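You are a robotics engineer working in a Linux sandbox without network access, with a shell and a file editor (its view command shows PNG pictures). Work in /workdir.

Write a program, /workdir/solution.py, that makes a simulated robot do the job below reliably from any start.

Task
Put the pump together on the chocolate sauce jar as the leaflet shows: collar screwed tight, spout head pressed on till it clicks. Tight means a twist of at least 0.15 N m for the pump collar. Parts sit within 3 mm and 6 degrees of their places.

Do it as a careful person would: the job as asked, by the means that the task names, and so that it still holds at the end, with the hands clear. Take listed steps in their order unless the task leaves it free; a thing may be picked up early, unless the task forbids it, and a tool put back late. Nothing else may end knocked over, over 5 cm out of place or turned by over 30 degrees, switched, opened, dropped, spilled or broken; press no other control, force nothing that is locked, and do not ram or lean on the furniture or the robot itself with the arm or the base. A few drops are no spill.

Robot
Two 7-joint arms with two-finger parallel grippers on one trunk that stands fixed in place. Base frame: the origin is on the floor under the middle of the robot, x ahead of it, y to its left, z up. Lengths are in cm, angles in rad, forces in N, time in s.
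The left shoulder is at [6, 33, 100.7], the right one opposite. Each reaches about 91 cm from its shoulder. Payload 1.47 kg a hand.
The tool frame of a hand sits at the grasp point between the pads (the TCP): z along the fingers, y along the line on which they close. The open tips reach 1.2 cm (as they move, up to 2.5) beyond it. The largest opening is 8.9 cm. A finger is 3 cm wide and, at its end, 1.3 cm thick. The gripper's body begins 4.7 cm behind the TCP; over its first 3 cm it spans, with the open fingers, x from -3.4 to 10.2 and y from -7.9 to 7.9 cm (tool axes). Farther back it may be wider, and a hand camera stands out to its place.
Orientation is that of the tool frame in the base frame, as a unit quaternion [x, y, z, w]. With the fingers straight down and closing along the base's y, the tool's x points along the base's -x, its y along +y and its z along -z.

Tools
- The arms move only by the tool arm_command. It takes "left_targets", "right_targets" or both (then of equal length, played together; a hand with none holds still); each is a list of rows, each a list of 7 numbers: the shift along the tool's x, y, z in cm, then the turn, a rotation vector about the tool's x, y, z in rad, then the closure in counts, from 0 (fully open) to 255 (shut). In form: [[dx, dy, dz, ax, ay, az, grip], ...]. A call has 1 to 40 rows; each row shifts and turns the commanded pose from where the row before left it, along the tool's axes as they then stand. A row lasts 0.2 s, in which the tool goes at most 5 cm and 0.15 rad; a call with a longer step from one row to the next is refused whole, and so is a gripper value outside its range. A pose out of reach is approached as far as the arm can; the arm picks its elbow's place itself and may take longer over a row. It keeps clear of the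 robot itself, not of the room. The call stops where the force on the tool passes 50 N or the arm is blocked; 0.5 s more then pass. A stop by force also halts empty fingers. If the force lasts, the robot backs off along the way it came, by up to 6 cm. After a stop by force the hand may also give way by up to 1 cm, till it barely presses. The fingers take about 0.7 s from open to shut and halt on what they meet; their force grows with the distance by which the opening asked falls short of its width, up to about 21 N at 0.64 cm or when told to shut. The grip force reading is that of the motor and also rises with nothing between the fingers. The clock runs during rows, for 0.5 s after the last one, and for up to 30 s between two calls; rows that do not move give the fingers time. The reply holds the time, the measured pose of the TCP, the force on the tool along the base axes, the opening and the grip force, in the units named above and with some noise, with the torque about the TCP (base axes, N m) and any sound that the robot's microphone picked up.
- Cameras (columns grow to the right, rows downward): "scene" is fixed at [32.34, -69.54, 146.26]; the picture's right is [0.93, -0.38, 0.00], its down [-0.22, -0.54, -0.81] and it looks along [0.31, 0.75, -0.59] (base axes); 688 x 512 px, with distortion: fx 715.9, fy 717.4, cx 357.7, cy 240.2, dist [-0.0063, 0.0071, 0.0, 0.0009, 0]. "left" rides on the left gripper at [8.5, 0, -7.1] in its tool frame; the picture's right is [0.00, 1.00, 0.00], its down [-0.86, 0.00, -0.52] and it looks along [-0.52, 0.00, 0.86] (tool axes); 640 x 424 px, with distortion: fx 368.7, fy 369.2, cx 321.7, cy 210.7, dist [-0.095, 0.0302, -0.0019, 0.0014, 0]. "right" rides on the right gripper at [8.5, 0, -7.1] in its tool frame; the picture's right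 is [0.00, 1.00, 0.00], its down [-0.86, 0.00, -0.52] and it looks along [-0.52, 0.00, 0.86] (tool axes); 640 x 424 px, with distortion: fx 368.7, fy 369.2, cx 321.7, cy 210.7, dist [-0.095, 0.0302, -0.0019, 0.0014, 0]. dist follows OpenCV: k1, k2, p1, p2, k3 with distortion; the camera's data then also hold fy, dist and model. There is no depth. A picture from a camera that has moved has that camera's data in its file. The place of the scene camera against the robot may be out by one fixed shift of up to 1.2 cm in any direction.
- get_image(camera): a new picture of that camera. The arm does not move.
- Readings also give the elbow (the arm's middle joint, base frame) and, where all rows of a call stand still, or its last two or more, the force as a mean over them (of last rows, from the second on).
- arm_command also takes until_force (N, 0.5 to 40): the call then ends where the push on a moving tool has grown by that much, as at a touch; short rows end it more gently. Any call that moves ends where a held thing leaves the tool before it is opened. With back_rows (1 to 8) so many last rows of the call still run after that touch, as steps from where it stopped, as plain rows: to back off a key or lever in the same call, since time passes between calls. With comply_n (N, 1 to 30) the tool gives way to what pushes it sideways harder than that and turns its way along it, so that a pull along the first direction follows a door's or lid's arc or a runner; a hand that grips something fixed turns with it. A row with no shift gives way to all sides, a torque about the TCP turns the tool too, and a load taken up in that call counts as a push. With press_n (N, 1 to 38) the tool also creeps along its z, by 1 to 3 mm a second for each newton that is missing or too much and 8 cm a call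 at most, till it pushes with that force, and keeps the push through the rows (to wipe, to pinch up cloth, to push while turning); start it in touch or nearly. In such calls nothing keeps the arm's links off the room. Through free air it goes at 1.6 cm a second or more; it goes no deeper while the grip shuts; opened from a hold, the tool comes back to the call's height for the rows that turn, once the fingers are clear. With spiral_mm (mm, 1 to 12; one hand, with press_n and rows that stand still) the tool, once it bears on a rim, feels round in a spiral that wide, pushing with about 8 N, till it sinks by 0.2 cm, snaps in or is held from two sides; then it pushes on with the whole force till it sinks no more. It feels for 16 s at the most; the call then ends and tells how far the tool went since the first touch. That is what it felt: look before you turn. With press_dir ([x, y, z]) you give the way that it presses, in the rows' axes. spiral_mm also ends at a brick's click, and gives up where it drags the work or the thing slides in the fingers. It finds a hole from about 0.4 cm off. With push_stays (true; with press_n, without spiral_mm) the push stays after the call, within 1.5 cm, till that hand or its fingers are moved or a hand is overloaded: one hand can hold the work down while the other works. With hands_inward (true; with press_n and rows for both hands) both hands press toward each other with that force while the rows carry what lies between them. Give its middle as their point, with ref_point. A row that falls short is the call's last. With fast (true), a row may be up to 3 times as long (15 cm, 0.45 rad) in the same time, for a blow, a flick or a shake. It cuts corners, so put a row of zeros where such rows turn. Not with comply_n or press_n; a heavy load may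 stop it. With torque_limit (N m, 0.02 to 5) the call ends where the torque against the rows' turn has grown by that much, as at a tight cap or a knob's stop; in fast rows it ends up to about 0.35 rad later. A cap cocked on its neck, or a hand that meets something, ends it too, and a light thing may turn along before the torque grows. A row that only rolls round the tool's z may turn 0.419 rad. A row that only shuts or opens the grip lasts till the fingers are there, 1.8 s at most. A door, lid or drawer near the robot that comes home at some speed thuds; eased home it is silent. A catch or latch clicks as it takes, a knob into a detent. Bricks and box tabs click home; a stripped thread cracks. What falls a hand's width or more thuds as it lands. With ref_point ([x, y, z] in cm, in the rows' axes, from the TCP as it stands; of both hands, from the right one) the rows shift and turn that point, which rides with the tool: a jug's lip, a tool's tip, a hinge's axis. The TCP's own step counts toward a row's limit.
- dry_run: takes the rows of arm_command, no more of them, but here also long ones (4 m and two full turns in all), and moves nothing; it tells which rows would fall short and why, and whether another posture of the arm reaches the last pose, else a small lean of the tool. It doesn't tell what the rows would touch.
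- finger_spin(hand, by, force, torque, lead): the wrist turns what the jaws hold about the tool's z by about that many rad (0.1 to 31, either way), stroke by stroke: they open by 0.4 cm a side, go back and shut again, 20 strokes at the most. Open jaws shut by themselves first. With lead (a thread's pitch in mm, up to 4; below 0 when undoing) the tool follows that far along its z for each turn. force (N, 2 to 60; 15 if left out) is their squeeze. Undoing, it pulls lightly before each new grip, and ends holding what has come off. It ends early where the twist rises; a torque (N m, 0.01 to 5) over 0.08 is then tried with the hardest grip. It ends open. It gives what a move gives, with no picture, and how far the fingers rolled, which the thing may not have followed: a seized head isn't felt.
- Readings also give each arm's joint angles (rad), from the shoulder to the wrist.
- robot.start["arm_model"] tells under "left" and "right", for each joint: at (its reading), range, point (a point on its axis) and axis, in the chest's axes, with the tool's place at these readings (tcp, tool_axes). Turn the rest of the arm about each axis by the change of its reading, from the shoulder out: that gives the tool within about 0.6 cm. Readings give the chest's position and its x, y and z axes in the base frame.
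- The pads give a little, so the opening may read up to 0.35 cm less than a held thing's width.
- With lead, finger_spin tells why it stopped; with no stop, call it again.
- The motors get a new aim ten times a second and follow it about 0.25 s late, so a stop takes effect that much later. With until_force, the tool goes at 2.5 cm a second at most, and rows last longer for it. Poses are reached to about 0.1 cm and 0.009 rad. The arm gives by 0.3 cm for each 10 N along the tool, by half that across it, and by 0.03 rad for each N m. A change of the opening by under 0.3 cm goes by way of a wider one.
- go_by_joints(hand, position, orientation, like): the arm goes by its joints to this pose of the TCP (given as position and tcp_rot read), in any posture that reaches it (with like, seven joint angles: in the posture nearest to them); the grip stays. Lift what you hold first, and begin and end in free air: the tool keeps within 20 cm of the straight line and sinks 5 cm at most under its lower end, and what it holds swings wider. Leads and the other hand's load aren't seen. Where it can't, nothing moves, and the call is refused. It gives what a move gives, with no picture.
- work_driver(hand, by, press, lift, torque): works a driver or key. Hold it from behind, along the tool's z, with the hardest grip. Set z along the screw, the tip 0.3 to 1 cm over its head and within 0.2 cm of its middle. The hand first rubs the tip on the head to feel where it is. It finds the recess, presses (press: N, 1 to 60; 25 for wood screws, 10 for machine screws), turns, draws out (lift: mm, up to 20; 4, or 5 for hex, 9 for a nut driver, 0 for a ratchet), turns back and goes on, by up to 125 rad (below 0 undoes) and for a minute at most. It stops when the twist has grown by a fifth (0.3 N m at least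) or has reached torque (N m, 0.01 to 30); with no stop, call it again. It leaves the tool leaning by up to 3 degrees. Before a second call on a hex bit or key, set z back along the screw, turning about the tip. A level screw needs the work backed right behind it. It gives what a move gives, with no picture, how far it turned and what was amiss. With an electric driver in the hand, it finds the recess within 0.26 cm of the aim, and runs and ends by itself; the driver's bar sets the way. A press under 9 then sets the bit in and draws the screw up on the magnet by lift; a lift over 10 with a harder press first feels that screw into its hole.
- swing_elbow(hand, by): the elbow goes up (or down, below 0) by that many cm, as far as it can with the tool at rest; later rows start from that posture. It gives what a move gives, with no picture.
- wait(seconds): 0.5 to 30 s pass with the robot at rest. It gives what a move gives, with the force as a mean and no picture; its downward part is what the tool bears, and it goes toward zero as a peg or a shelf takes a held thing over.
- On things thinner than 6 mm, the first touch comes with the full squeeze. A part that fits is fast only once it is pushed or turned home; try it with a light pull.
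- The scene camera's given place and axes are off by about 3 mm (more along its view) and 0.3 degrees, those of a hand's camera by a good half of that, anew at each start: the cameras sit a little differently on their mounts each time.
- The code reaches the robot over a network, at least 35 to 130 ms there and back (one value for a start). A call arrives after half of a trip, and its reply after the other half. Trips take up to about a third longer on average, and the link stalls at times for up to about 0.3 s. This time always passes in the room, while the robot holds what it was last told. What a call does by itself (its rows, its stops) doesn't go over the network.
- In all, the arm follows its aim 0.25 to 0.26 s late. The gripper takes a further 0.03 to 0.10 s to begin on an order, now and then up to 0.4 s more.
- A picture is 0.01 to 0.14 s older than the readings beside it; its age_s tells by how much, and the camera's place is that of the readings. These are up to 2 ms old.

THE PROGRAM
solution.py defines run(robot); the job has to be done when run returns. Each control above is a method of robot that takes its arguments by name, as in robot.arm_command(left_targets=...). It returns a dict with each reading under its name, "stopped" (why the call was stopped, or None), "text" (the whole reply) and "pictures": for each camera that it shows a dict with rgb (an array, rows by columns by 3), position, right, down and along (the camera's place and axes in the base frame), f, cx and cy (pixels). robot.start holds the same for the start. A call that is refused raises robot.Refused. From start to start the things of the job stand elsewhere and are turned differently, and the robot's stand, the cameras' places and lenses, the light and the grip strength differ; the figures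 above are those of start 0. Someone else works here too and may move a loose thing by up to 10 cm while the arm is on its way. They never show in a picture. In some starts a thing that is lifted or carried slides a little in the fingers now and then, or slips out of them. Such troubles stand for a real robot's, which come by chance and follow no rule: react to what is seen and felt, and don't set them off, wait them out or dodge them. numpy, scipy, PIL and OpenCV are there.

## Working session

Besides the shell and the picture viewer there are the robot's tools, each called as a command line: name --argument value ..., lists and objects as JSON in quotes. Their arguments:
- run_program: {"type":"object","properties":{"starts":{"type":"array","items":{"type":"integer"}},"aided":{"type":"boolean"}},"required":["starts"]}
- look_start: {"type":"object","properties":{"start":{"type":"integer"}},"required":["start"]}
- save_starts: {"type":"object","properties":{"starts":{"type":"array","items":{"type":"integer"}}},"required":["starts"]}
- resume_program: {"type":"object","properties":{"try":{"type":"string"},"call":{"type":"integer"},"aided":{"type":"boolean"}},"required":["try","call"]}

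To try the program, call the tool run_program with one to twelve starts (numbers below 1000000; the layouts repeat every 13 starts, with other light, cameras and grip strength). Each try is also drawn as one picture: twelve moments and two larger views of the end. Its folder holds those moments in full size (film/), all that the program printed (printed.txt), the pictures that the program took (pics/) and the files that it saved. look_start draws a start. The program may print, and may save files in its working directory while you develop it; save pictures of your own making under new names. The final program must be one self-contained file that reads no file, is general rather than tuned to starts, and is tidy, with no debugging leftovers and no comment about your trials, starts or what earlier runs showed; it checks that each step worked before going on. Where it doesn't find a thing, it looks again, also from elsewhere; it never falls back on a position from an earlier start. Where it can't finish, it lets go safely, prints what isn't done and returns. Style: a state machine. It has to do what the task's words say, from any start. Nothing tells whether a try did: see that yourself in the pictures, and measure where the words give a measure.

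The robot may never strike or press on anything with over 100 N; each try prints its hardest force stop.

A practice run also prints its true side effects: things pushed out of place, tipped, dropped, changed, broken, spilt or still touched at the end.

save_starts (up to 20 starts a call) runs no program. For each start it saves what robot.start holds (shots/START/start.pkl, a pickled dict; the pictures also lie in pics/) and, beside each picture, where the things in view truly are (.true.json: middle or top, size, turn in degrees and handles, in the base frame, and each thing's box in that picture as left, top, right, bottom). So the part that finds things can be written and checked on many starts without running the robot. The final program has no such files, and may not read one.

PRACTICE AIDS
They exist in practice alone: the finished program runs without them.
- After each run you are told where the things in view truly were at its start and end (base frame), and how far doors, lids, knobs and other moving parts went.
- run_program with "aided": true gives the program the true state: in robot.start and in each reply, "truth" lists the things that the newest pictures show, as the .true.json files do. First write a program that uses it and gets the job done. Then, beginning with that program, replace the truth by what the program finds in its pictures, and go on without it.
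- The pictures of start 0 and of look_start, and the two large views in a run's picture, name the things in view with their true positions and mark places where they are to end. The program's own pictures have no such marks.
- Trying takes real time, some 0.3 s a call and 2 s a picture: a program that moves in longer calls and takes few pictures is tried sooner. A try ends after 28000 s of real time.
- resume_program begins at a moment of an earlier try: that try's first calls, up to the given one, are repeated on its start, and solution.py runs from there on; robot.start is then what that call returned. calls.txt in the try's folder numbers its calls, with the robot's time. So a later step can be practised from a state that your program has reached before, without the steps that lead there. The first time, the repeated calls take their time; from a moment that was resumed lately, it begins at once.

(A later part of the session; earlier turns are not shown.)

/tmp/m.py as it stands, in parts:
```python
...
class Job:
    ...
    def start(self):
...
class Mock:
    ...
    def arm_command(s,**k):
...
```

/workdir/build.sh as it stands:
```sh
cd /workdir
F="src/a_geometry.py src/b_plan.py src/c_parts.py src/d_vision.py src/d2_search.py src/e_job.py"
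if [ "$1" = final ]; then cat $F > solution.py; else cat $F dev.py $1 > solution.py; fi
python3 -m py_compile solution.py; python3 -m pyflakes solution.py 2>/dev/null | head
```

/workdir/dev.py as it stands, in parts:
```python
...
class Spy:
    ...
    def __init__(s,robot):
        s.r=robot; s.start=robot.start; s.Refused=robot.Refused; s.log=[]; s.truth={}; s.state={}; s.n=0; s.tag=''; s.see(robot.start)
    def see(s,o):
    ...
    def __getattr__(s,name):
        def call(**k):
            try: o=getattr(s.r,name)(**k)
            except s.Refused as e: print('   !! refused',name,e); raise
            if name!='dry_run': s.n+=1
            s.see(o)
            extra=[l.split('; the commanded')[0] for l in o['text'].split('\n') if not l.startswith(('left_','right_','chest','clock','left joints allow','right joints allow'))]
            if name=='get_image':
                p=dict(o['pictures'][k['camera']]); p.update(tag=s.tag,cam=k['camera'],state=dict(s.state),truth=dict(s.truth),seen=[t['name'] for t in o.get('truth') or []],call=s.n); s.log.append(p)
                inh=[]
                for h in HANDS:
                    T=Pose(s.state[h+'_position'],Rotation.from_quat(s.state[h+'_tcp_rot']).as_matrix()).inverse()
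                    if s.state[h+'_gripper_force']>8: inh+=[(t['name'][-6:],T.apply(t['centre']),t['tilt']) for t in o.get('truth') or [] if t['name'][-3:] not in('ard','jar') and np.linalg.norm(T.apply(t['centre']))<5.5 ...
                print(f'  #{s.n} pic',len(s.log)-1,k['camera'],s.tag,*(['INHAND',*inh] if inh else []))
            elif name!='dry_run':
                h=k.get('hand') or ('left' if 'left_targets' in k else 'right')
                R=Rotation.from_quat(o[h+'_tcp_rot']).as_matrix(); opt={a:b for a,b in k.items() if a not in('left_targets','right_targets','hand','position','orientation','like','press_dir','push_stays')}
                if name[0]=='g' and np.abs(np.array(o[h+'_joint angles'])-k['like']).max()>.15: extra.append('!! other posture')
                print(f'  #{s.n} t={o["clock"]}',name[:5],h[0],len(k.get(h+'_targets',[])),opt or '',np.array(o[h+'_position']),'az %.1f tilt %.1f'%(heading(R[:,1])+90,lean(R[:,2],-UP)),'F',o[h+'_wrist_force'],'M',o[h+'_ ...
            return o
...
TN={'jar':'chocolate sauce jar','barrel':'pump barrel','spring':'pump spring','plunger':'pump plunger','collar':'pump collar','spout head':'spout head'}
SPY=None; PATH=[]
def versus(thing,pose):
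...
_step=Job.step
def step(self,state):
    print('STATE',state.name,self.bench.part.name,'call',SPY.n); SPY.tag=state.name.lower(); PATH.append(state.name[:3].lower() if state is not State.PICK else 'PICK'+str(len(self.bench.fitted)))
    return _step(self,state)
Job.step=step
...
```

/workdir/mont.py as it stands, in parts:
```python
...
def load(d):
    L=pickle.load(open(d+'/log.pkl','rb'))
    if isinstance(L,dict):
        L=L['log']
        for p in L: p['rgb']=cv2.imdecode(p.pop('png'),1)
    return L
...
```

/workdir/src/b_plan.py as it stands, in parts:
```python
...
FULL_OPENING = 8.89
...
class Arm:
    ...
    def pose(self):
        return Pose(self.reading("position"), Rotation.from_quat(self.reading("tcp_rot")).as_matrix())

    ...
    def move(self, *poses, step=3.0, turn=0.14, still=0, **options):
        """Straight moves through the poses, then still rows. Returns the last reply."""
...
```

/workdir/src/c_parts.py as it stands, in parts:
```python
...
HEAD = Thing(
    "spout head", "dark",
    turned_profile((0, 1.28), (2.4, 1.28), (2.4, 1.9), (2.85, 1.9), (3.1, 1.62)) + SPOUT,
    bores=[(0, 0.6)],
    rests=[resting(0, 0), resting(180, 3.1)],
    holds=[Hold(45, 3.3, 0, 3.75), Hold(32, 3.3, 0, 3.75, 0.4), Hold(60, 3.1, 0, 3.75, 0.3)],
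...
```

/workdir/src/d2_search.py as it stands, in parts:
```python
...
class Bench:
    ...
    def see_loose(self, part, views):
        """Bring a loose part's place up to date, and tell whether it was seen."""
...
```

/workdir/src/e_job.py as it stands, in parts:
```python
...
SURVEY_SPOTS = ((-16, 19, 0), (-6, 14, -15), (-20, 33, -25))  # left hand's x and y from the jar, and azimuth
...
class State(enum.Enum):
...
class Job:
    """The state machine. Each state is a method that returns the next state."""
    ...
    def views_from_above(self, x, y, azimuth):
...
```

run_program --starts '[15,16,17,18,19,20,21,22,23,24,25,26]' --aided true

```text
start 15: the program ran to its end; ended at 688 s after 441 calls; force stops 0; side effects: none; picture: runs/029_start15/film.png
truly, at the start (base frame, cm): pump barrel middle [62.0, 26.6, 76.3], turned -122.0 degrees; pump spring middle [61.0, 19.5, 76.8], turned 99.0 degrees; pump plunger middle [67.5, 20.0, 79.0], turned -90.0 degrees; pump collar middle [71.9, -19.2, 76.2], turned -12.0 degrees; spout head middle [62.1, 5.5, 76.3], turned 110.0 degrees
truly, at the end (base frame, cm): pump plunger middle [74.6, 6.2, 90.9], turned 172.0 degrees; pump collar middle [74.6, 6.3, 88.8], turned 6.0 degrees; spout head middle [72.4, 6.4, 95.5], turned -94.0 degrees
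sur cal PICK0 . PICK1 . PICK2 . PICK3 . scr che PICK4 . aim aim

start 16: the program ran to its end; ended at 653 s after 425 calls; force stops 0; side effects: none; picture: runs/029_start16/film.png
truly, at the start (base frame, cm): pump barrel middle [67.8, 27.6, 76.3], turned 44.0 degrees; pump spring middle [55.1, 10.4, 76.8], turned 111.0 degrees; pump plunger middle [62.5, 15.0, 79.0], turned -90.0 degrees; pump collar middle [56.9, -2.2, 76.2], turned 125.0 degrees; spout head middle [63.0, -25.1, 76.3], turned -132.0 degrees; chocolate sauce jar middle [69.5, 1.0, 81.7], turned -90.0 degrees
truly, at the end (base frame, cm): pump plunger middle [69.9, 0.5, 90.9], turned -134.0 degrees; pump collar middle [69.8, 0.6, 88.8], turned 138.0 degrees; spout head middle [67.7, 0.9, 95.5], turned -100.0 degrees
sur cal PICK0 . PICK1 . PICK2 . PICK3 . scr che PICK4 . aim aim

start 17: the program ran to its end; ended at 649 s after 442 calls; force stops 0; side effects: none; picture: runs/029_start17/film.png
truly, at the start (base frame, cm): pump barrel middle [57.0, -4.8, 76.3], turned -168.0 degrees; pump spring middle [74.1, 10.5, 76.8], turned 99.0 degrees; pump plunger middle [62.5, 15.0, 79.0], turned -90.0 degrees; pump collar middle [68.7, -18.8, 76.2], turned 135.0 degrees; spout head middle [71.7, -30.8, 76.3], turned -92.0 degrees; chocolate sauce jar middle [69.5, 1.0, 81.7], turned -90.0 degrees
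truly, at the end (base frame, cm): pump plunger middle [69.6, 1.1, 90.9], turned -122.0 degrees; pump collar middle [69.6, 1.2, 88.8], turned 150.0 degrees; spout head middle [67.4, 1.2, 95.5], turned -92.0 degrees
sur cal PICK0 . PICK1 . PICK2 . PICK3 . scr che PICK4 . aim

start 18: the program ran to its end; ended at 692 s after 465 calls; force stops 0; side effects: none; picture: runs/029_start18/film.png
truly, at the start (base frame, cm): pump barrel middle [57.0, -8.5, 76.2], turned -75.0 degrees; pump spring middle [59.0, 26.9, 76.8], turned -86.0 degrees; pump plunger middle [62.5, 10.0, 79.0], turned -90.0 degrees; pump collar middle [66.7, -25.4, 76.2], turned -136.0 degrees; spout head middle [55.8, -23.2, 76.3], turned -177.0 degrees
truly, at the end (base frame, cm): pump plunger middle [70.1, -3.9, 90.9], turned -138.0 degrees; pump collar middle [70.1, -3.9, 88.8], turned -152.0 degrees; spout head middle [68.0, -3.5, 95.4], turned -102.0 degrees
sur cal PICK0 car ali ins . PICK1 . PICK2 . PICK3 . scr che PICK4 . aim aim

start 19: the program ran to its end; ended at 635 s after 426 calls; force stops 0; side effects: none; picture: runs/029_start19/film.png
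truly, at the start (base frame, cm): pump barrel middle [63.3, 46.8, 76.3], turned -58.0 degrees; pump spring middle [74.8, 36.9, 76.8], turned -3.0 degrees; pump plunger middle [62.5, 30.0, 79.0], turned -90.0 degrees; pump collar middle [77.8, 1.4, 76.2], turned 52.0 degrees; spout head middle [69.8, -7.9, 76.3], turned 90.0 degrees; chocolate sauce jar middle [69.5, 16.0, 81.7], turned -90.0 degrees
truly, at the end (base frame, cm): pump plunger middle [69.5, 15.8, 90.9], turned -41.0 degrees; pump collar middle [69.5, 15.8, 88.8], turned 1.0 degrees; spout head middle [67.3, 16.1, 95.5], turned -99.0 degrees
sur cal PICK0 . PICK1 . PICK2 . PICK3 . scr che PICK4 PICK4 . aim aim

start 20: the program ran to its end; ended at 647 s after 433 calls; force stops 0; side effects: none; picture: runs/029_start20/film.png
truly, at the start (base frame, cm): pump barrel middle [68.3, 34.4, 76.3], turned 148.0 degrees; pump spring middle [58.2, 18.8, 76.8], turned 135.0 degrees; pump plunger middle [62.5, 25.0, 79.0], turned -90.0 degrees; pump collar middle [81.3, -7.3, 76.2], turned -165.0 degrees; spout head middle [56.0, 8.8, 76.3], turned -92.0 degrees; chocolate sauce jar middle [69.5, 11.0, 81.7], turned -90.0 degrees
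truly, at the end (base frame, cm): pump plunger middle [69.6, 10.9, 90.9], turned -122.0 degrees; pump collar middle [69.6, 10.9, 88.8], turned -144.0 degrees; spout head middle [67.4, 11.1, 95.5], turned -96.0 degrees
sur cal PICK0 . PICK1 . PICK2 . PICK3 . scr che PICK4 . aim aim

start 21: the program ran to its end; ended at 724 s after 477 calls; force stops 0; side effects: none; picture: runs/029_start21/film.png
truly, at the start (base frame, cm): pump barrel middle [63.7, -1.2, 76.3], turned -151.0 degrees; pump spring middle [61.6, 15.1, 76.8], turned 160.0 degrees; pump plunger middle [67.5, 15.0, 79.0], turned -90.0 degrees; pump collar middle [73.0, -9.8, 76.2], turned 88.0 degrees; spout head middle [63.7, -12.3, 76.3], turned 102.0 degrees
truly, at the end (base frame, cm): pump plunger middle [74.5, 0.7, 90.9], turned -57.0 degrees; pump collar middle [74.4, 0.8, 88.8], turned 25.0 degrees; spout head middle [72.3, 1.0, 95.5], turned -98.0 degrees
sur cal PICK0 . PICK1 . PICK2 . PICK3 . scr che PICK4 sur PICK4 . aim aim

start 22: the program ran to its end; ended at 609 s after 406 calls; force stops 0; side effects: none; picture: runs/029_start22/film.png
truly, at the start (base frame, cm): pump barrel middle [69.9, 27.0, 76.3], turned 122.0 degrees; pump spring middle [70.3, 7.5, 76.8], turned 18.0 degrees; pump plunger middle [62.5, 10.0, 79.0], turned -90.0 degrees; pump collar middle [55.1, -12.0, 76.2], turned 46.0 degrees; spout head middle [71.0, -19.3, 76.3], turned 175.0 degrees; chocolate sauce jar middle [69.5, -4.0, 81.7], turned -90.0 degrees; sauce pump board middle [73.5, -4.0, 76.1], turned -90.0 degrees
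truly, at the end (base frame, cm): pump plunger middle [70.0, -4.1, 90.9], turned -128.0 degrees; pump collar middle [69.9, -4.0, 88.8], turned 56.0 degrees; spout head middle [67.8, -3.9, 95.5], turned -96.0 degrees
sur cal PICK0 . PICK1 . PICK2 . PICK3 . scr che PICK4 . aim

start 23: the program ran to its end; ended at 285 s after 180 calls; force stops 0; side effects: none; picture: runs/029_start23/film.png
truly, at the start (base frame, cm): pump barrel middle [73.6, 21.2, 76.3], turned -123.0 degrees; pump spring middle [60.7, 15.0, 76.8], turned -13.0 degrees; pump plunger middle [62.5, 10.0, 79.0], turned -90.0 degrees; pump collar middle [59.0, -19.0, 76.2], turned 139.0 degrees; spout head middle [69.2, -34.0, 76.3], turned 96.0 degrees
truly, at the end (base frame, cm): pump barrel middle [69.5, -3.9, 83.6], turned 59.0 degrees; pump spring middle [65.5, 2.6, 75.7], turned 13.0 degrees; pump plunger middle [62.5, 10.0, 79.0], turned -90.0 degrees; pump collar middle [59.0, -19.0, 76.2], turned 139.0 degrees; spout head middle [69.2, -34.0, 76.3], turned 96.0 degrees
sur cal PICK0 . PICK1 car che bac che sur PICK1 sur PICK1 sur PICK1 sur PICK1 sur PICK1 sur PICK1 sur PICK1 sur PICK1 sur PICK1 Not fitted: spring, plunger, collar, spout head. At the spring, could not take it.

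start 24: the program ran to its end; ended at 801 s after 534 calls; force stops 0; side effects: none; picture: runs/029_start24/film.png
truly, at the start (base frame, cm): pump barrel middle [57.4, -3.8, 76.3], turned -180.0 degrees; pump spring middle [67.2, 25.9, 76.8], turned -35.0 degrees; pump plunger middle [62.5, 10.0, 79.0], turned -90.0 degrees; pump collar middle [73.3, -19.0, 76.2], turned -118.0 degrees; spout head middle [56.2, -21.4, 76.3], turned 51.0 degrees; chocolate sauce jar middle [69.5, -4.0, 81.7], turned -90.0 degrees
truly, at the end (base frame, cm): pump plunger middle [69.3, -3.8, 90.9], turned -124.0 degrees; pump collar middle [69.3, -3.8, 88.8], turned -119.0 degrees; spout head middle [67.1, -3.7, 95.5], turned -94.0 degrees
sur cal PICK0 . PICK1 . PICK2 car che sur PICK2 . PICK3 . scr che PICK4 sur PICK4 car che bac che sur PICK4 . aim

start 25: the program ran to its end; ended at 676 s after 444 calls; force stops 0; side effects: none; picture: runs/029_start25/film.png
truly, at the start (base frame, cm): pump barrel middle [61.6, 3.3, 76.2], turned -80.0 degrees; pump spring middle [64.5, -4.6, 76.8], turned -178.0 degrees; pump plunger middle [67.5, 10.0, 79.0], turned -90.0 degrees; pump collar middle [71.1, -15.1, 76.2], turned -109.0 degrees; spout head middle [75.0, -25.8, 76.3], turned 105.0 degrees
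truly, at the end (base frame, cm): pump plunger middle [74.8, -3.9, 90.9], turned -47.0 degrees; pump collar middle [74.7, -3.9, 88.8], turned -129.0 degrees; spout head middle [72.6, -3.7, 95.6], turned -95.0 degrees
sur cal PICK0 . PICK1 . PICK2 . PICK3 . scr che PICK4 . aim aim

start 26: the program ran to its end; ended at 279 s after 178 calls; force stops 0; side effects: none; picture: runs/029_start26/film.png
truly, at the start (base frame, cm): pump barrel middle [67.7, -9.6, 76.3], turned 143.0 degrees; pump spring middle [55.9, 9.7, 76.8], turned -17.0 degrees; pump plunger middle [62.5, 20.0, 79.0], turned -90.0 degrees; pump collar middle [73.6, -24.6, 76.2], turned -16.0 degrees; spout head middle [56.0, 3.3, 76.3], turned -75.0 degrees; chocolate sauce jar middle [69.5, 6.0, 81.7], turned -90.0 degrees
truly, at the end (base frame, cm): pump barrel middle [85.2, 20.9, 76.3], turned 98.0 degrees; pump spring middle [55.9, 9.7, 76.8], turned -17.0 degrees; pump plunger middle [62.5, 20.0, 79.0], turned -90.0 degrees; pump collar middle [73.6, -24.6, 76.2], turned -16.0 degrees; spout head middle [56.0, 3.3, 76.3], turned -75.0 degrees
sur cal PICK0 . sur PICK0 sur PICK0 sur PICK0 sur PICK0 sur PICK0 sur PICK0 sur PICK0 sur PICK0 sur Not fitted: barrel, spring, plunger, collar, spout head. At the barrel, could not find the jar and the parts.
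```

```bash
cd /workdir; sed -n '/STATE PICK spring/,$p' runs/029_start23/trace.txt | cut -c1-200 | head -64 | grep -v "go_by"; echo ------; sed -n '/STATE PICK barrel/,$p' runs/029_start26/trace.txt | cut -c1-200 | grep -v "go_by" | head -70
```

```text
STATE PICK spring call 112
  #113 t=156.9 arm_c l 1  [59.18  2.01 96.07] az -30.1 tilt 74.8 F [-0.2, -0.1, 0.6] M [0.0, 0.02, 0.0] w 4.0 0.1
  #114 t=159.6 arm_c l 9  [60.86 14.74 86.41] az -79.8 tilt 44.4 F [0.6, 0.4, -0.4] M [0.04, 0.02, 0.0] w 4.0 0.1
  #115 pic 13 left pick
  > see_loose spring True [60.74 14.94 74.81] ERR [ 0.04 -0.06  0.01] tilt 0/0 yaw 0/-103 cpu 0.3
  #116 t=161.0 arm_c l 2  [60.74 14.89 85.39] az -79.7 tilt 44.3 F [0.2, -0.6, 0.2] M [0.01, -0.02, 0.01] w 4.0 0.1
  #117 t=164.0 arm_c l 6 {'until_force': 5} [60.66 14.92 79.4 ] az -79.7 tilt 44.4 F [0.5, -0.4, 0.5] M [0.03, -0.05, -0.01] w 4.0 0.0
  #118 t=165.0 arm_c l 2  [60.75 14.94 79.17] az -80.2 tilt 45.0 F [0.2, 0.0, 0.0] M [0.02, 0.02, 0.02] w 4.0 0.1
  #119 t=166.0 arm_c l 1  [60.75 14.94 79.17] az -80.2 tilt 45.0 F [-0.5, -0.1, 0.4] M [-0.02, -0.01, -0.02] w 1.79 27.7
  #120 t=167.6 arm_c l 5  [60.71 14.97 83.72] az -80.4 tilt 45.0 F [0.5, -0.1, 0.1] M [0.0, 0.0, -0.02] w 1.79 28.7
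STATE CARRY spring call 120
  #121 t=169.2 arm_c l 2  [60.65 15.1  87.7 ] az -80.2 tilt 45.0 F [-0.4, -0.3, -0.2] M [0.02, 0.01, -0.02] w 1.79 27.8
STATE CHECK spring call 124
  #125 t=174.3 arm_c l 4  [65.07  4.88 95.7 ] az -45.0 tilt 37.4 F [-0.9, -0.9, 0.4] M [0.12, 0.04, 0.03] w 0.0 23.1 stopped in row 1 (left hand): the held thing left the tool
STATE BACK_OFF spring call 125
  #126 t=175.5 arm_c l 1  [65.04  5.01 95.49] az -44.6 tilt 37.2 F [0.6, 0.2, -0.4] M [-0.02, 0.0, 0.02] w 2.01 0.1
  #127 t=178.5 arm_c l 2 {'until_force': 15} [ 65.28   4.87 101.36] az -44.6 tilt 37.2 F [-0.7, 0.5, 0.4] M [-0.01, -0.02, 0.02] w 2.01 0.1
  #128 t=179.3 arm_c r 1 {'until_force': 15} [ 41.98 -41.97 107.3 ] az 0.1 tilt 30.0 F [-0.1, -0.2, 0.4] M [-0.02, 0.01, 0.01] w 8.85 0.1
STATE CHECK spring call 128
  #129 t=183.5 arm_c l 16  [ 41.75  41.8  106.95] az 0.4 tilt 30.0 F [-0.2, -0.6, -1.0] M [0.01, 0.01, -0.01] w 2.01 0.1
  #130 t=187.7 arm_c r 16  [ 63.99  -6.42 101.38] az 24.5 tilt 40.8 F [0.8, 0.0, 0.1] M [0.0, 0.0, -0.02] w 8.85 0.1
  #131 pic 14 right check
  > see_jar True [69.51 -3.99 74.81] ERR [0.01 0.01 0.06] tilt 0/0 yaw 180/-180 cpu 0.2
  > see_spring_in_barrel False 0.034 cpu 0.0
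STATE SURVEY spring call 131
  #132 t=192.0 arm_c l 15  [ 53.3   14.79 105.61] az 0.5 tilt 39.9 F [-0.2, 0.2, -0.3] M [0.02, 0.0, 0.05] w 2.01 0.0
  #133 t=193.4 arm_c l 1  [ 53.3   14.8  105.61] az 0.5 tilt 39.9 F [-0.4, -0.6, -0.3] M [-0.06, -0.02, -0.01] w 8.87 0.0
  #134 pic 15 left survey
  #135 t=196.5 arm_c r 10  [ 53.37 -22.96 105.98] az 0.0 tilt 40.1 F [1.1, -0.8, 0.0] M [-0.01, 0.0, -0.02] w 8.85 0.1
  #136 pic 16 right survey
  > see_jar True [69.45 -4.05 74.81] ERR [-0.05 -0.05  0.06] tilt 0/0 yaw 180/-180 cpu 0.4
  > see_label True 180.0 ERR [-0.05 -0.05  0.06] tilt 0/0 yaw 180/-180 cpu 0.0
  > see_loose collar True [ 58.89 -19.09  74.81] ERR [-0.11 -0.09  0.06] tilt 0/0 yaw 0/49 cpu 1.4
  > see_loose spout head True [ 66.98 -34.22  74.81] ERR [-0.03  0.04  0.06] tilt 0/0 yaw 7/6 cpu 1.2
  > see_loose plunger True [62.44  9.91 74.81] ERR [-0.06 -0.09  0.06] tilt 0/0 yaw 0/-180 cpu 1.2
  > see_loose spring True [65.85  0.61 75.71] ERR [-0.09 -0.04  0.01] tilt 90/90 yaw 103/-77 cpu 0.6
STATE PICK spring call 136
STATE SURVEY spring call 136
  #141 t=207.0 arm_c l 1  [ 63.44   9.92 105.85] az -15.1 tilt 40.0 F [0.8, 0.1, -0.9] M [-0.02, 0.0, -0.01] w 8.87 0.0
  #142 pic 17 left survey
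  #143 t=208.9 arm_c r 5  [ 63.14 -18.17 106.01] az 15.1 tilt 40.2 F [-0.2, 0.6, 0.7] M [0.02, -0.07, -0.02] w 8.85 0.1
  #144 pic 18 right survey
  > see_jar True [69.46 -4.05 74.81] ERR [-0.04 -0.05  0.06] tilt 0/0 yaw 180/-180 cpu 0.3
  > see_label False 180.0 ERR [-0.04 -0.05  0.06] tilt 0/0 yaw 180/-180 cpu 0.0
  > see_loose collar True [ 58.9  -19.08  74.81] ERR [-0.1  -0.08  0.06] tilt 0/0 yaw 0/49 cpu 1.6
  > see_loose spout head True [ 66.94 -34.27  74.81] ERR [-0.07  0.    0.06] tilt 0/0 yaw 7/6 cpu 0.6
  > see_loose plunger True [62.49  9.92 74.81] ERR [-0.01 -0.08  0.06] tilt 0/0 yaw 0/-180 cpu 1.1
  > see_loose spring True [65.57  0.65 75.71] ERR [-0.19  0.03  0.01] tilt 90/90 yaw 98/-77 cpu 0.7
STATE PICK spring call 144
STATE SURVEY spring call 144
  #145 t=216.3 arm_c l 9  [ 49.37  28.84 105.8 ] az -25.0 tilt 39.9 F [-0.4, -0.5, 0.1] M [0.0, 0.02, -0.02] w 8.87 0.2
  #146 pic 19 left survey
  #147 t=219.1 arm_c r 9  [ 49.41 -37.05 105.79] az 24.9 tilt 40.2 F [-0.6, 0.6, -0.1] M [-0.02, 0.01, 0.01] w 8.85 0.0
  #148 pic 20 right survey
  > see_jar True [69.46 -3.91 74.81] ERR [-0.04  0.09  0.06] tilt 0/0 yaw 180/-180 cpu 0.2
  > see_label True -179.0 ERR [-0.04  0.09  0.06] tilt 0/0 yaw -179/-180 cpu 0.0
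  > see_loose collar True [ 58.93 -19.1   74.81] ERR [-0.07 -0.1   0.06] tilt 0/0 yaw 0/49 cpu 0.6
------
STATE PICK barrel call 63
  #72 t=97.7 arm_c l 1  [ 41.96  42.01 106.81] az -0.1 tilt 30.2 F [-0.8, -1.2, -0.2] M [0.0, -0.01, 0.02] w 8.87 0.1
  #73 t=98.9 arm_c r 1  [ 42.01 -42.01 106.71] az 0.0 tilt 29.9 F [0.2, 0.4, 0.3] M [-0.02, 0.02, -0.01] w 4.99 0.1
  #74 t=103.5 arm_c r 18  [70.07 -6.7  84.7 ] az 53.0 tilt 10.5 F [0.6, -0.2, 0.5] M [0.02, 0.02, -0.01] w 4.99 0.2
  #75 pic 8 right pick
  > see_loose barrel True [ 63.96 -14.46  76.01] ERR [-0.04  0.04  0.03] tilt 87/87 yaw 53/53 cpu 0.8
  #76 t=105.6 arm_c r 2  [69.89 -7.01 83.85] az 53.6 tilt 10.5 F [-0.1, 0.2, 0.7] M [0.04, 0.01, -0.04] w 4.99 0.0
  #77 t=108.6 arm_c r 6 {'until_force': 5} [69.76 -7.12 77.79] az 53.6 tilt 10.6 F [0.2, 0.0, 0.1] M [0.02, -0.02, 0.02] w 4.99 0.0
  #78 t=110.1 arm_c r 1  [69.78 -7.11 77.83] az 53.6 tilt 10.5 F [0.5, 0.6, -0.5] M [-0.01, 0.04, 0.05] w 2.77 23.7
  #79 t=111.7 arm_c r 5  [69.73 -7.04 82.61] az 53.6 tilt 10.5 F [-0.1, -0.6, -0.8] M [0.02, 0.0, 0.03] w 2.77 23.4
STATE CARRY barrel call 79
  #80 t=113.5 arm_c r 2  [69.77 -7.1  86.59] az 53.6 tilt 10.5 F [-0.8, 0.1, -0.3] M [-0.01, 0.01, -0.01] w 2.74 23.5
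  #90 t=124.5 arm_c r 1  [ 65.55  -0.49 102.2 ] az 31.5 tilt 89.8 F [0.2, 1.0, 0.0] M [0.01, 0.02, 0.03] w 2.54 24.4
STATE ALIGN barrel call 90
  #91 pic 9 right align INHAND ('barrel', array([-2.38, -0.02,  4.54]), 22)
  > see_jar True [69.5   6.06 74.81] ERR [0.   0.06 0.06] tilt 0/0 yaw 178/-180 cpu 0.1
  #92 t=126.3 arm_c r 5  [68.5   5.41 99.29] az 31.5 tilt 89.8 F [0.4, 0.8, -1.5] M [0.0, 0.03, -0.04] w 2.54 24.3
  #100 t=135.8 arm_c l 1  [62.1  18.09 93.62] az -58.4 tilt 88.1 F [0.2, -0.3, -0.8] M [0.01, 0.0, 0.0] w 8.87 0.2
  #101 pic 10 left align INHAND ('barrel', array([-2.37, -0.  ,  4.52]), 22)
  > see_jar True [69.56  6.04 74.81] ERR [0.06 0.04 0.06] tilt 0/0 yaw 178/-180 cpu 0.3
  #102 pic 11 right align INHAND ('barrel', array([-2.37, -0.  ,  4.52]), 22)
  > see_in_hand change [0. 0. 0.] ERR [-2.7  -1.66 -0.92] tilt 0/22 yaw 21/6 cpu 1.2
STATE INSERT barrel call 102
  #103 t=138.7 arm_c r 2  [68.53  5.36 98.79] az 31.5 tilt 89.8 F [-0.9, 0.9, -0.4] M [-0.02, 0.0, -0.01] w 2.54 24.0
  #104 t=139.7 arm_c r 2  [68.43  5.34 98.89] az 31.5 tilt 89.8 F [0.9, 0.0, -0.8] M [0.0, 0.02, -0.01] w 2.54 24.3
  #105 t=145.9 arm_c r 28 {'until_force': 4} [68.21  5.2  91.22] az 31.5 tilt 89.8 F [-0.5, 0.1, -0.7] M [-0.02, 0.0, -0.01] w 0.0 18.1 stopped in row 28 (right hand): the held thing left the tool
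STATE CHECK barrel call 105
  #113 t=155.3 arm_c l 1  [ 42.01  41.98 106.81] az -0.2 tilt 29.9 F [-0.1, 0.0, 0.8] M [0.01, -0.03, 0.01] w 8.87 0.1
  #114 t=157.1 arm_c r 5  [59.22 -0.07 96.06] az 31.7 tilt 75.1 F [-0.3, 0.2, -0.5] M [-0.01, -0.01, 0.0] w 0.0 18.3
  #115 t=158.6 arm_c r 1  [59.22 -0.07 96.14] az 31.8 tilt 74.8 F [-0.2, -0.1, 0.3] M [0.0, -0.04, 0.01] w 8.87 0.1
  #116 pic 12 right check
  > see_jar True [69.52  6.06 74.81] ERR [0.02 0.06 0.06] tilt 0/0 yaw 178/-180 cpu 0.2
  > see_on_pump barrel None  cpu 0.3
STATE SURVEY barrel call 116
  #117 t=162.6 arm_c l 12  [ 63.7   20.17 105.8 ] az -15.1 tilt 39.9 F [-0.6, 0.4, 0.0] M [0.01, 0.0, -0.01] w 8.87 0.0
  #118 pic 13 left survey
  #125 t=171.3 arm_c r 1  [ 63.52  -7.92 105.79] az 14.9 tilt 39.9 F [-0.8, 0.9, 0.0] M [0.02, -0.01, -0.02] w 8.87 0.0
  #126 pic 14 right survey
  > see_jar True [69.51  6.06 74.81] ERR [0.01 0.06 0.06] tilt 0/0 yaw 178/-180 cpu 0.4
  > see_label False 178.4 ERR [0.01 0.06 0.06] tilt 0/0 yaw 178/-180 cpu 0.0
  > see_loose barrel True [79.08 20.51 76.01] ERR [-0.    0.15  0.03] tilt 87/87 yaw 5/8 cpu 1.2
  > see_loose collar True [ 73.6  -24.49  74.81] ERR [-0.    0.11  0.06] tilt 0/0 yaw 0/-106 cpu 0.8
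  > see_loose spout head True [58.06  3.93 74.81] ERR [-0.06  0.05  0.06] tilt 0/0 yaw -165/-165 cpu 0.9
  > see_loose plunger True [62.49 20.02 74.81] ERR [-0.01  0.02  0.06] tilt 0/0 yaw 0/-180 cpu 1.1
  > see_loose spring True [55.91  9.82 74.81] ERR [0.01 0.12 0.01] tilt 0/0 yaw 0/-107 cpu 0.5
STATE PICK barrel call 126
STATE SURVEY barrel call 126
  #127 t=179.4 arm_c l 9  [ 49.63  39.08 105.83] az -25.0 tilt 40.1 F [0.0, 0.0, 0.3] M [0.0, -0.01, 0.01] w 8.87 0.0
  #128 pic 15 left survey
  #129 t=182.1 arm_c r 9  [ 49.71 -26.91 105.76] az 25.0 tilt 40.2 F [-0.3, -0.1, -0.2] M [-0.05, -0.03, -0.03] w 8.87 0.2
  #130 pic 16 right survey
  > see_jar True [69.54  6.03 74.81] ERR [0.04 0.03 0.06] tilt 0/0 yaw 178/-180 cpu 0.3
  > see_label True 179.2 ERR [0.04 0.03 0.06] tilt 0/0 yaw 179/-180 cpu 0.0
  > see_loose barrel False   cpu 0.1
  > see_loose collar True [ 73.56 -24.51  74.81] ERR [-0.04  0.09  0.06] tilt 0/0 yaw 0/-106 cpu 0.4
  > see_loose spout head True [58.15  4.01 74.81] ERR [0.03 0.13 0.06] tilt 0/0 yaw -165/-165 cpu 1.5
  > see_loose plunger True [62.51 20.18 74.81] ERR [0.01 0.18 0.06] tilt 0/0 yaw 0/-180 cpu 1.1
  > see_loose spring True [55.93  9.82 74.81] ERR [0.03 0.12 0.01] tilt 0/0 yaw 0/-107 cpu 0.6
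  #131 t=188.4 arm_c l 6  [ 53.48  25.17 105.69] az 0.0 tilt 39.8 F [1.2, 0.3, 0.1] M [-0.04, 0.01, -0.02] w 8.87 0.0
  #132 pic 17 left survey
  #133 t=190.6 arm_c r 6  [ 53.29 -12.93 105.75] az 0.2 tilt 40.3 F [0.2, -0.2, 0.3] M [-0.02, -0.05, 0.03] w 8.87 0.0
  #134 pic 18 right survey
  > see_jar True [69.51  6.08 74.81] ERR [0.01 0.08 0.06] tilt 0/0 yaw 179/-180 cpu 0.5
  > see_label True 179.6 ERR [0.01 0.08 0.06] tilt 0/0 yaw 180/-180 cpu 0.0
  > see_loose barrel True [79.03 20.51 76.01] ERR [-0.06  0.15  0.03] tilt 87/87 yaw 5/8 cpu 1.4
STATE PICK barrel call 134
STATE SURVEY barrel call 134
  #135 t=194.4 arm_c l 2  [ 53.46  25.24 105.7 ] az 0.0 tilt 39.8 F [-0.2, 0.2, -0.7] M [0.03, 0.01, -0.02] w 8.87 0.1
  #136 pic 19 left survey
  #137 t=195.7 arm_c r 2  [ 53.29 -12.94 105.74] az 0.2 tilt 40.3 F [-0.3, -0.2, 0.5] M [0.01, -0.02, -0.05] w 8.87 0.1
```

```bash
cd /workdir; for s in 15 16 17 18 19 20 21 22 24 25; do echo $s $(grep -h "see_spring_in\|see_label\|!!" runs/029_start$s/trace.txt | sed 's/ERR.*yaw//; s/cpu.*//; s/  > //' | cut -c1-60 | tr '\n' '|' | cut -c1-300) $(grep "see_on_pump spout" runs/029_start$s/trace.txt | tail -1 | sed 's/.*yaw//'); done
```

```text
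15 !! no route left [ 55.99 19. 105.7 ] az 0| #14 t=21.1 go_by l 0 [ 49.01 18.46 107.79] az -86.3 tilt|see_label True 179.3 179/-180 | #43 t=59.9 go_by r 0 [ 56.95 -15.13 98.9 ] az 44.9 tilt |see_spring_in_barrel True 0.093 | #183 t=259.0 go_by l 0 [68.99 8.29 97.08] az -35.3 tilt | #3 176/176 cpu 6.8
16 #5 t=7.3 go_by l 0 [ 50.46 19.73 106.06] az -89.4 tilt 5| #15 t=19.2 go_by r 0 [ 47.15 -17.25 109.48] az 96.0 tilt |see_label True 179.3 179/-180 | #56 t=75.2 go_by l 0 [62.09 3.17 95.68] az -29.2 tilt 52|see_spring_in_barrel True 0.090 | #344 t=523.7 go_by l 0 [ 52.74 19.4 100.12] az 170/170 cpu 6.7
17 #15 t=18.3 go_by r 0 [ 49.08 -19.15 106.2 ] az 105.4 tilt| #16 t=19.6 go_by r 0 [ 50.46 -19.14 106.08] az 97.2 tilt |see_label True -179.0 -179/-180 |see_spring_in_barrel True 0.060 | #269 t=348.2 go_by r 0 [63.49 -2.14 99.9 ] az 50.8 tilt 7|see_label True 175.2 175/176 | 178/178 cpu 7.0
18 #5 t=6.9 go_by l 0 [ 48.71 16.98 107.27] az -89.4 tilt 5| #16 t=19.9 go_by r 0 [ 49.03 -18.42 108.32] az 85.0 tilt |see_label True 179.3 179/-180 |see_spring_in_barrel True 0.091 |see_label True 167.6 168/168 | 168/168 cpu 7.1
19 see_label True 178.4 178/-180 |see_spring_in_barrel True 0.060 |see_label True 170.6 171/171 | 170/171 cpu 6.6
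20 !! no route left [ 56. 19. 105.7] az 0| #14 t=21.2 go_by l 0 [ 48.4 19.6 108.45] az -88.4 tilt|see_label True 178.7 179/-180 |see_spring_in_barrel True 0.120 | #377 t=552.3 go_by l 0 [61.84 12.38 96.63] az -29.3 tilt |see_label True 173.7 174/174 | 174/174 cpu 6.4
21 #7 t=14.2 go_by r 0 [ 48.96 -16.15 108.35] az 86.0 tilt 5|see_label True 179.5 179/-180 | #39 t=62.1 go_by l 0 [ 58.8 21.32 102.02] az -50.6 tilt| #50 t=74.5 go_by l 0 [66.73 2.84 95.71] az -27.0 tilt 53|see_spring_in_barrel True 0.084 | #198 t=262.7 go_by l 0 [68.34 3.75 97.03] az -49 171/172 cpu 7.0
22 #7 t=13.4 go_by r 0 [ 49.89 -17. 105.37] az 104.8 tilt | #8 t=15.0 go_by r 0 [ 51.08 -17.41 105.45] az 95.1 tilt 5|see_label True -178.8 -179/-180 |see_spring_in_barrel True 0.059 | #233 t=309.4 go_by r 0 [64.07 -6.48 99.83] az 43.7 tilt 6|see_label True 172.3 172/173 | 173/174 cpu 7.3
24 #5 t=6.5 go_by l 0 [ 50.86 19.32 106.7 ] az 258.2 tilt 5| #6 t=7.9 go_by l 0 [ 51.94 19.32 106.49] az 268.3 tilt 5| #17 t=20.2 go_by r 0 [ 48.54 -20.2 107.59] az 104.5 tilt| #18 t=21.4 go_by r 0 [ 50.04 -19.96 107.19] az 97.3 tilt |see_label True -179.9 -180/-180 |see_spring_in_barrel T 175/176 cpu 6.6
25 #17 t=19.9 go_by r 0 [ 49.22 -21.43 106.04] az 100.9 tilt|see_label True 176.4 176/-180 |see_spring_in_barrel True 0.063 | #203 t=277.0 go_by l 0 [ 55.7 16.84 100.09] az -42.3 ti|see_label True 174.5 174/175 | !! no route left [ 74.72 -3.79 104.24] az -88| !! no route left [ 74.72 -3. 175/175 cpu 6.9
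```

```bash
cd /workdir; grep -n -B9 -A1 "STATE CHECK plunger\|STATE CHECK spout" runs/029_start24/trace.txt | cut -c1-150 | grep -v "pic \|STATE CHECK" | awk 'NR<=10 || (NR>20 && NR<=32)'; grep "see_loose \(plunger\|spout\)" runs/029_start24/trace.txt | cut -c1-120; echo; sed -n '/STATE ALIGN barrel/,/STATE CHECK/p' runs/029_start18/trace.txt | grep -v go_by | cut -c1-190 | head -44
```

```text
211-  #177 t=228.2 arm_c l 7  [62.84 10.18 89.28] az -0.1 tilt 45.0 F [-0.6, -0.3, 0.7] M [0.02, 0.0, 0.01] w 3.34 0.1
213-  > see_loose plunger True [62.51  9.99 74.83] ERR [ 0.01 -0.01  0.08] tilt 0/0 yaw 0/-180 cpu 0.6
214-  #179 t=229.8 arm_c l 2  [62.54  9.95 88.34] az -0.1 tilt 45.0 F [0.0, -0.7, 0.1] M [-0.03, 0.01, 0.0] w 3.34 0.0
215-  #180 t=232.8 arm_c l 6 {'until_force': 5} [62.48 10.01 82.44] az -0.1 tilt 45.0 F [0.4, -0.2, 0.0] M [-0.01, 0.0, 0.0] w 3.34 0.0
216-  #181 t=234.0 arm_c l 1  [62.48 10.01 82.44] az -0.1 tilt 45.0 F [0.3, 0.5, 0.1] M [-0.02, 0.0, -0.01] w 1.17 28.3
217-  #182 t=235.5 arm_c l 5  [62.51  9.96 86.96] az -0.1 tilt 45.0 F [-0.6, 1.1, -0.3] M [0.01, 0.0, -0.02] w 1.17 28.1
218-STATE CARRY plunger call 182
219-  #183 t=237.8 arm_c l 7  [ 66.23   2.32 100.82] az -29.0 tilt 44.8 F [0.0, 0.0, 0.0] M [-0.01, 0.01, 0.0] w 0.0 22.4 stopped in row 7 (left hand)
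221-  #184 t=239.2 go_by l 0  [ 65.24   2.28 100.17] az -35.9 tilt 45.0 F [0.0, 0.5, -0.4] M [-0.03, 0.02, 0.04] w 0.0 23.0 q [-0.72  0.89  1.42  1.86
--
528-  #441 t=646.5 arm_c r 1  [ 58.09 -24.3   85.11] az 139.9 tilt 44.8 F [0.7, -0.1, 0.0] M [0.0, -0.01, 0.01] w 6.02 0.0
530-  > see_loose spout head True [ 58.01 -24.42  74.83] ERR [-0.1  -0.13  0.08] tilt 0/0 yaw -40/-40 cpu 1.2
531-  #443 t=648.7 arm_c r 2  [ 57.96 -24.42  84.07] az 139.9 tilt 44.8 F [0.4, 0.1, 0.0] M [-0.01, 0.03, -0.02] w 6.02 0.0
532-  #444 t=651.7 arm_c r 6 {'until_force': 5} [ 58.06 -24.42  78.06] az 139.9 tilt 44.9 F [0.1, 0.3, 0.4] M [0.01, -0.03, 0.02] w 6.02 0.1
533-  #445 t=653.0 arm_c r 1  [ 58.08 -24.43  78.09] az 139.8 tilt 44.9 F [0.3, 0.7, -0.1] M [0.01, -0.01, 0.01] w 3.77 27.8
534-  #446 t=654.6 arm_c r 5  [ 57.98 -24.38  82.72] az 140.0 tilt 44.7 F [-0.1, 0.1, -0.1] M [0.03, 0.01, -0.02] w 3.77 27.9
535-STATE CARRY spout head call 446
536-  #447 t=656.5 go_by r 0  [ 58.95 -21.42  86.01] az 119.6 tilt 30.6 F [-0.1, -0.5, 0.5] M [0.06, -0.04, -0.02] w 0.0 23.0 q [-0.65  1.15  1.26  1.
538-  #448 t=657.6 arm_c r 12  [ 59.06 -21.6   86.06] az 119.2 tilt 30.6 F [0.5, -0.3, 0.2] M [0.14, 0.01, -0.02] w 0.0 23.1 stopped in row 1 (right h
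539-STATE BACK_OFF spout head call 448
540-  #449 t=658.4 arm_c l 1 {'until_force': 15} [ 41.99  41.93 107.31] az 0.2 tilt 30.1 F [0.6, -0.4, 0.5] M [0.0, 0.0, -0.04] w 8.84 0.0
541-  #450 t=659.5 arm_c r 1  [ 58.98 -21.43  86.  ] az 119.5 tilt 30.6 F [-0.4, -0.3, 0.4] M [0.01, 0.01, 0.02] w 1.98 0.1
  > see_loose spout head True [ 54.55 -20.05  74.34] ERR [ 0.07 -0.02 -0.41] tilt 0/0 yaw -38/-39 cpu 0.8
  > see_loose plunger True [62.68 10.04 74.34] ERR [ 0.18  0.04 -0.41] tilt 0/0 yaw 0/-180 cpu 1.2
  > see_loose plunger True [62.51  9.99 74.83] ERR [ 0.01 -0.01  0.08] tilt 0/0 yaw 0/-180 cpu 0.6
  > see_loose spout head True [ 54.5  -20.02  74.83] ERR [0.01 0.   0.08] tilt 0/0 yaw -39/-39 cpu 1.2
  > see_loose plunger True [63.14  7.43 74.83] ERR [ 0.04 -0.07  0.08] tilt 0/0 yaw 0/-179 cpu 0.9
  > see_loose plunger True [63.11  7.38 74.83] ERR [ 0.01 -0.12  0.08] tilt 0/0 yaw 0/-179 cpu 0.3
  > see_loose spout head True [ 54.43 -20.14  74.83] ERR [-0.06 -0.12  0.08] tilt 0/0 yaw -39/-39 cpu 1.4
  > see_loose spout head True [ 58.13 -24.31  74.83] ERR [ 0.01 -0.03  0.08] tilt 0/0 yaw -40/-40 cpu 1.1
  > see_loose spout head True [ 58.01 -24.42  74.83] ERR [-0.1  -0.13  0.08] tilt 0/0 yaw -40/-40 cpu 1.2
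  > see_loose spout head True [ 57.39 -24.84  74.83] ERR [-0.13  0.01  0.08] tilt 0/0 yaw -31/-31 cpu 1.1
  > see_loose spout head True [ 57.4  -24.96  74.83] ERR [-0.13 -0.12  0.08] tilt 0/0 yaw -32/-31 cpu 1.2

STATE ALIGN barrel call 93
  #94 pic 9 right align INHAND ('barrel', array([-3.12, -0.  ,  3.14]), 14)
  > see_jar True [69.53 -3.98 74.79] ERR [0.03 0.02 0.04] tilt 0/0 yaw 179/-180 cpu 0.1
  #95 t=125.1 arm_c r 5  [68.44 -4.74 99.35] az 39.5 tilt 89.9 F [-0.5, -0.3, 0.0] M [-0.04, 0.0, 0.0] w 2.74 24.3
  #104 t=134.9 arm_c l 1  [60.53  6.88 93.64] az -50.4 tilt 87.9 F [-0.4, -0.3, -1.1] M [0.01, 0.01, 0.0] w 8.88 0.1
  #105 pic 10 left align INHAND ('barrel', array([-3.17,  0.06,  3.18]), 14)
  > see_jar True [69.53 -4.04 74.79] ERR [ 0.03 -0.04  0.04] tilt 0/0 yaw 179/-180 cpu 0.3
  #106 pic 11 right align INHAND ('barrel', array([-3.17,  0.06,  3.18]), 14)
  > see_in_hand change [0. 0. 0.] ERR [-1.45 -1.12 -0.1 ] tilt 0/14 yaw 39/55 cpu 1.2
STATE INSERT barrel call 106
  #107 t=137.7 arm_c r 2  [68.43 -4.9  98.9 ] az 39.5 tilt 89.9 F [-0.6, 0.3, 0.4] M [0.0, -0.01, 0.02] w 2.74 24.9
  #108 t=140.4 arm_c r 28 {'until_force': 4} [68.51 -4.86 96.52] az 39.5 tilt 90.1 F [0.1, 0.5, 0.0] M [0.0, -0.02, 0.01] w 2.74 24.1 stopped in row 11 (right hand): the force on the tool ch
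  #109 t=141.7 arm_c r 3  [68.57 -4.82 98.81] az 39.5 tilt 89.9 F [0.5, 0.0, -0.8] M [-0.04, 0.05, 0.01] w 2.74 24.7
  #110 t=142.6 arm_c r 2  [68.69 -4.85 98.81] az 39.4 tilt 89.9 F [-0.8, -0.2, 0.3] M [-0.03, 0.0, -0.02] w 2.74 25.1
  #111 t=145.3 arm_c r 28 {'until_force': 4} [68.66 -4.77 96.52] az 39.3 tilt 90.0 F [0.4, -0.3, 1.3] M [0.01, 0.0, 0.04] w 2.74 25.4 stopped in row 10 (right hand): the force on the tool ch
  #112 t=146.4 arm_c r 3  [68.67 -4.78 98.75] az 39.6 tilt 89.9 F [0.2, -0.3, 0.0] M [0.01, 0.03, -0.06] w 2.74 24.4
  #113 t=147.4 arm_c r 2  [68.29 -5.07 98.82] az 39.6 tilt 89.9 F [-0.2, 0.1, -0.7] M [-0.02, 0.0, 0.02] w 2.74 24.8
  #114 t=150.2 arm_c r 28 {'until_force': 4} [68.33 -5.16 96.49] az 39.9 tilt 90.1 F [-0.1, 0.8, 0.7] M [0.01, -0.05, 0.01] w 2.74 24.8 stopped in row 11 (right hand): the force on the tool 
  #115 t=151.3 arm_c r 3  [68.3  -5.03 98.87] az 39.9 tilt 89.4 F [0.2, 0.1, 0.3] M [0.0, 0.03, -0.04] w 2.74 25.2
  #116 t=152.3 arm_c r 2  [68.34 -4.62 98.85] az 39.4 tilt 89.4 F [-0.2, -0.1, -0.2] M [-0.01, 0.02, -0.03] w 2.74 24.4
  #117 t=155.0 arm_c r 28 {'until_force': 4} [68.32 -4.6  96.55] az 39.4 tilt 89.5 F [-1.1, -0.8, 0.6] M [0.05, -0.07, 0.0] w 2.74 24.4 stopped in row 11 (right hand): the force on the tool 
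  #118 t=156.2 arm_c r 3  [68.31 -4.54 98.73] az 39.4 tilt 89.4 F [1.0, -0.8, -0.1] M [-0.03, 0.03, 0.03] w 2.74 25.0
  #119 t=157.2 arm_c r 2  [68.67 -5.1  98.73] az 39.4 tilt 89.4 F [0.0, -0.3, -0.6] M [-0.02, 0.06, 0.02] w 2.74 25.2
  #120 t=159.8 arm_c r 28 {'until_force': 4} [68.66 -5.2  96.69] az 39.4 tilt 89.6 F [0.6, 0.7, -0.2] M [0.02, -0.03, -0.02] w 2.74 24.3 stopped in row 10 (right hand): the force on the tool
  #121 t=160.9 arm_c r 3  [68.58 -5.01 98.73] az 39.5 tilt 89.5 F [0.8, -0.7, -0.2] M [-0.01, 0.01, 0.03] w 2.74 25.0
  > lower False 14.50 (14.6, np.float64(7.200000000000027), np.float64(6.400000000000027)) cpu 0.1
  #122 t=161.9 arm_c r 2  [ 68.57  -5.08 100.65] az 39.5 tilt 89.5 F [1.5, -0.6, -0.8] M [-0.02, 0.02, 0.0] w 2.74 24.8
STATE CARRY barrel call 122
  #123 t=163.5 arm_c r 4  [ 66.47 -11.02 101.95] az 39.6 tilt 89.9 F [0.6, -0.4, 0.2] M [-0.03, 0.0, -0.01] w 2.74 24.6
STATE ALIGN barrel call 123
  #124 pic 12 right align INHAND ('barrel', array([-3.24, -0.04,  2.95]), 11)
  > see_jar False [69.53 -4.04 74.79] ERR [ 0.03 -0.04  0.04] tilt 0/0 yaw 179/-180 cpu 0.6
  #125 t=165.8 arm_c r 5  [68.35 -4.87 99.08] az 39.7 tilt 89.8 F [-0.2, 0.4, 0.1] M [-0.04, 0.0, 0.04] w 2.74 24.9
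  #126 t=167.0 arm_c l 2  [60.53  6.87 93.64] az -50.4 tilt 87.9 F [0.1, -1.0, -0.5] M [0.03, 0.0, -0.02] w 8.88 0.0
  #127 pic 13 left align INHAND ('barrel', array([-3.18,  0.01,  2.95]), 11)
  > see_jar True [69.54 -4.04 74.79] ERR [ 0.04 -0.04  0.04] tilt 0/0 yaw 179/-180 cpu 0.2
  #128 pic 14 right align INHAND ('barrel', array([-3.18,  0.01,  2.95]), 11)
  > see_in_hand change [2.23 1.8  0.1 ] ERR [ 0.04  0.01 -0.12] tilt 11/11 yaw 40/55 cpu 0.9
STATE INSERT barrel call 128
  #129 t=169.5 arm_c r 3  [67.63 -5.42 99.17] az 39.7 tilt 78.5 F [0.2, -0.7, -0.8] M [-0.01, 0.01, 0.02] w 2.74 24.8
  #130 t=170.5 arm_c r 2  [67.8  -5.41 99.45] az 39.4 tilt 78.4 F [-0.1, 0.2, -0.7] M [-0.05, 0.02, -0.01] w 2.74 24.5
  #131 t=176.8 arm_c r 28 {'until_force': 4} [67.84 -5.43 91.18] az 39.4 tilt 78.4 F [-0.3, -0.7, -0.6] M [0.01, -0.03, -0.01] w 2.74 25.3
  > lower True 6.41 (14.6, np.float64(7.100000000000027), np.float64(6.300000000000027)) cpu 0.0
  #132 t=177.8 arm_c r 1  [67.85 -5.43 91.19] az 39.4 tilt 78.4 F [0.3, 0.0, 0.5] M [-0.02, 0.01, 0.04] w 4.74 0.1
```

```bash
cd /workdir; python3 - <<'E'
s=open('dev.py').read()
s=s.replace("""call=s.n); s.log.append(p)""","""call=s.n,job=snapshot()); s.log.append(p)""")
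s=s.replace("""            try: o=getattr(s.r,name)(**k)
""","""            if s.hook: s.hook(name,k)
            try: o=getattr(s.r,name)(**k)
""")
s=s.replace("s.tag=''; s.see","s.tag=''; s.hook=HOOK; s.see")
s=s.replace("SPY=None; PATH=[]","""SPY=None; PATH=[]; JOB=None; HOOK=None
def snapshot():
    b=JOB.bench; P=lambda p:p and (p.p,p.R)
    return dict(jar=P(b.jar),fitted=len(b.fitted),places={k.name:P(v) for k,v in b.places.items()},mount={a.hand:a.mount_error for a in JOB.arms},loads={a.hand:(a.load.part.name,P(a.load.held),a.load.width) for a in JOB.arms if a.load})""")
s=s.replace("""def step(self,state):
""","""def step(self,state):
    global JOB; JOB=self
""")
open('dev.py','w').write(s)
E
cat > inject.py <<'E'
# practice only: lets go of parts in mid-carry
RNG=None; PLAN={}; DROPS=Counter()
CHANCE=1.0; MOST=1
def HOOK(name,k):
    global RNG
    if RNG is None: RNG=np.random.default_rng(int(abs(SPY.start['left_position'][0]*1000+SPY.start['right_position'][1]*77777))+SEED)
    arm=JOB.arm
    if not arm.load or SPY.tag not in('carry','align') or name=='get_image': return
    part=arm.load.part
    if id(arm.load) not in PLAN:
        PLAN[id(arm.load)]=[arm.load,RNG.uniform(1,26) if DROPS[part]<MOST and RNG.random()<CHANCE else 1e9]
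    plan=PLAN[id(arm.load)]; grip=int(255*(1-(arm.load.width+.9)/FULL_OPENING))
    rows=k.get(arm.hand+'_targets')
    if rows:
        for i,row in enumerate(rows):
            plan[1]-=np.linalg.norm(row[:3])
            if plan[1]<0: row[6]=grip
    elif name=='go_by_joints' and k['hand']==arm.hand:
        plan[1]-=max(2,np.linalg.norm(arm.pose.p-k['position']))
        if plan[1]<0: SPY.r.arm_command(**{arm.hand+'_targets':[[0,0,0,0,0,0,grip]]})
    if plan[1]<0: DROPS[part]+=1; print('   !! INJECT',part.name,arm.pose.p); PATH.append('*')
SEED=0
E
cat > exp_drop.py <<'E'
def check(self):
    b=self.bench; part=b.part
    for a in self.arms:
        if a.closure==255: a.closure=0; a.move(still=8,until_force=30)
    SPY.tag='dropped'; views=[]
    for spot in SURVEY_SPOTS[:2]: views+=self.views_from_above(*spot)
    t=SPY.truth[TN[part.name]]; ok=b.see_loose(part,views)
    PATH.append('\n%s %s t%d %s'%(part.name[:4],np.round(np.array(t['centre'])-[*b.jar.p[:2],74.8],1),t['tilt'],ok))
    if part is HEAD: return State.DONE
    b.fitted.append(part); return State.PICK
Job.check=check
_st=Job.step
def st(self,state):
    n=len(PATH); o=_st(self,state); PATH[n:]=[p for p in PATH[n:] if p[0]=='\n']; return o
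Job.step=st
E
cat inject.py exp_drop.py > /tmp/x.py; bash build.sh /tmp/x.py
```

```text
(no output)
```

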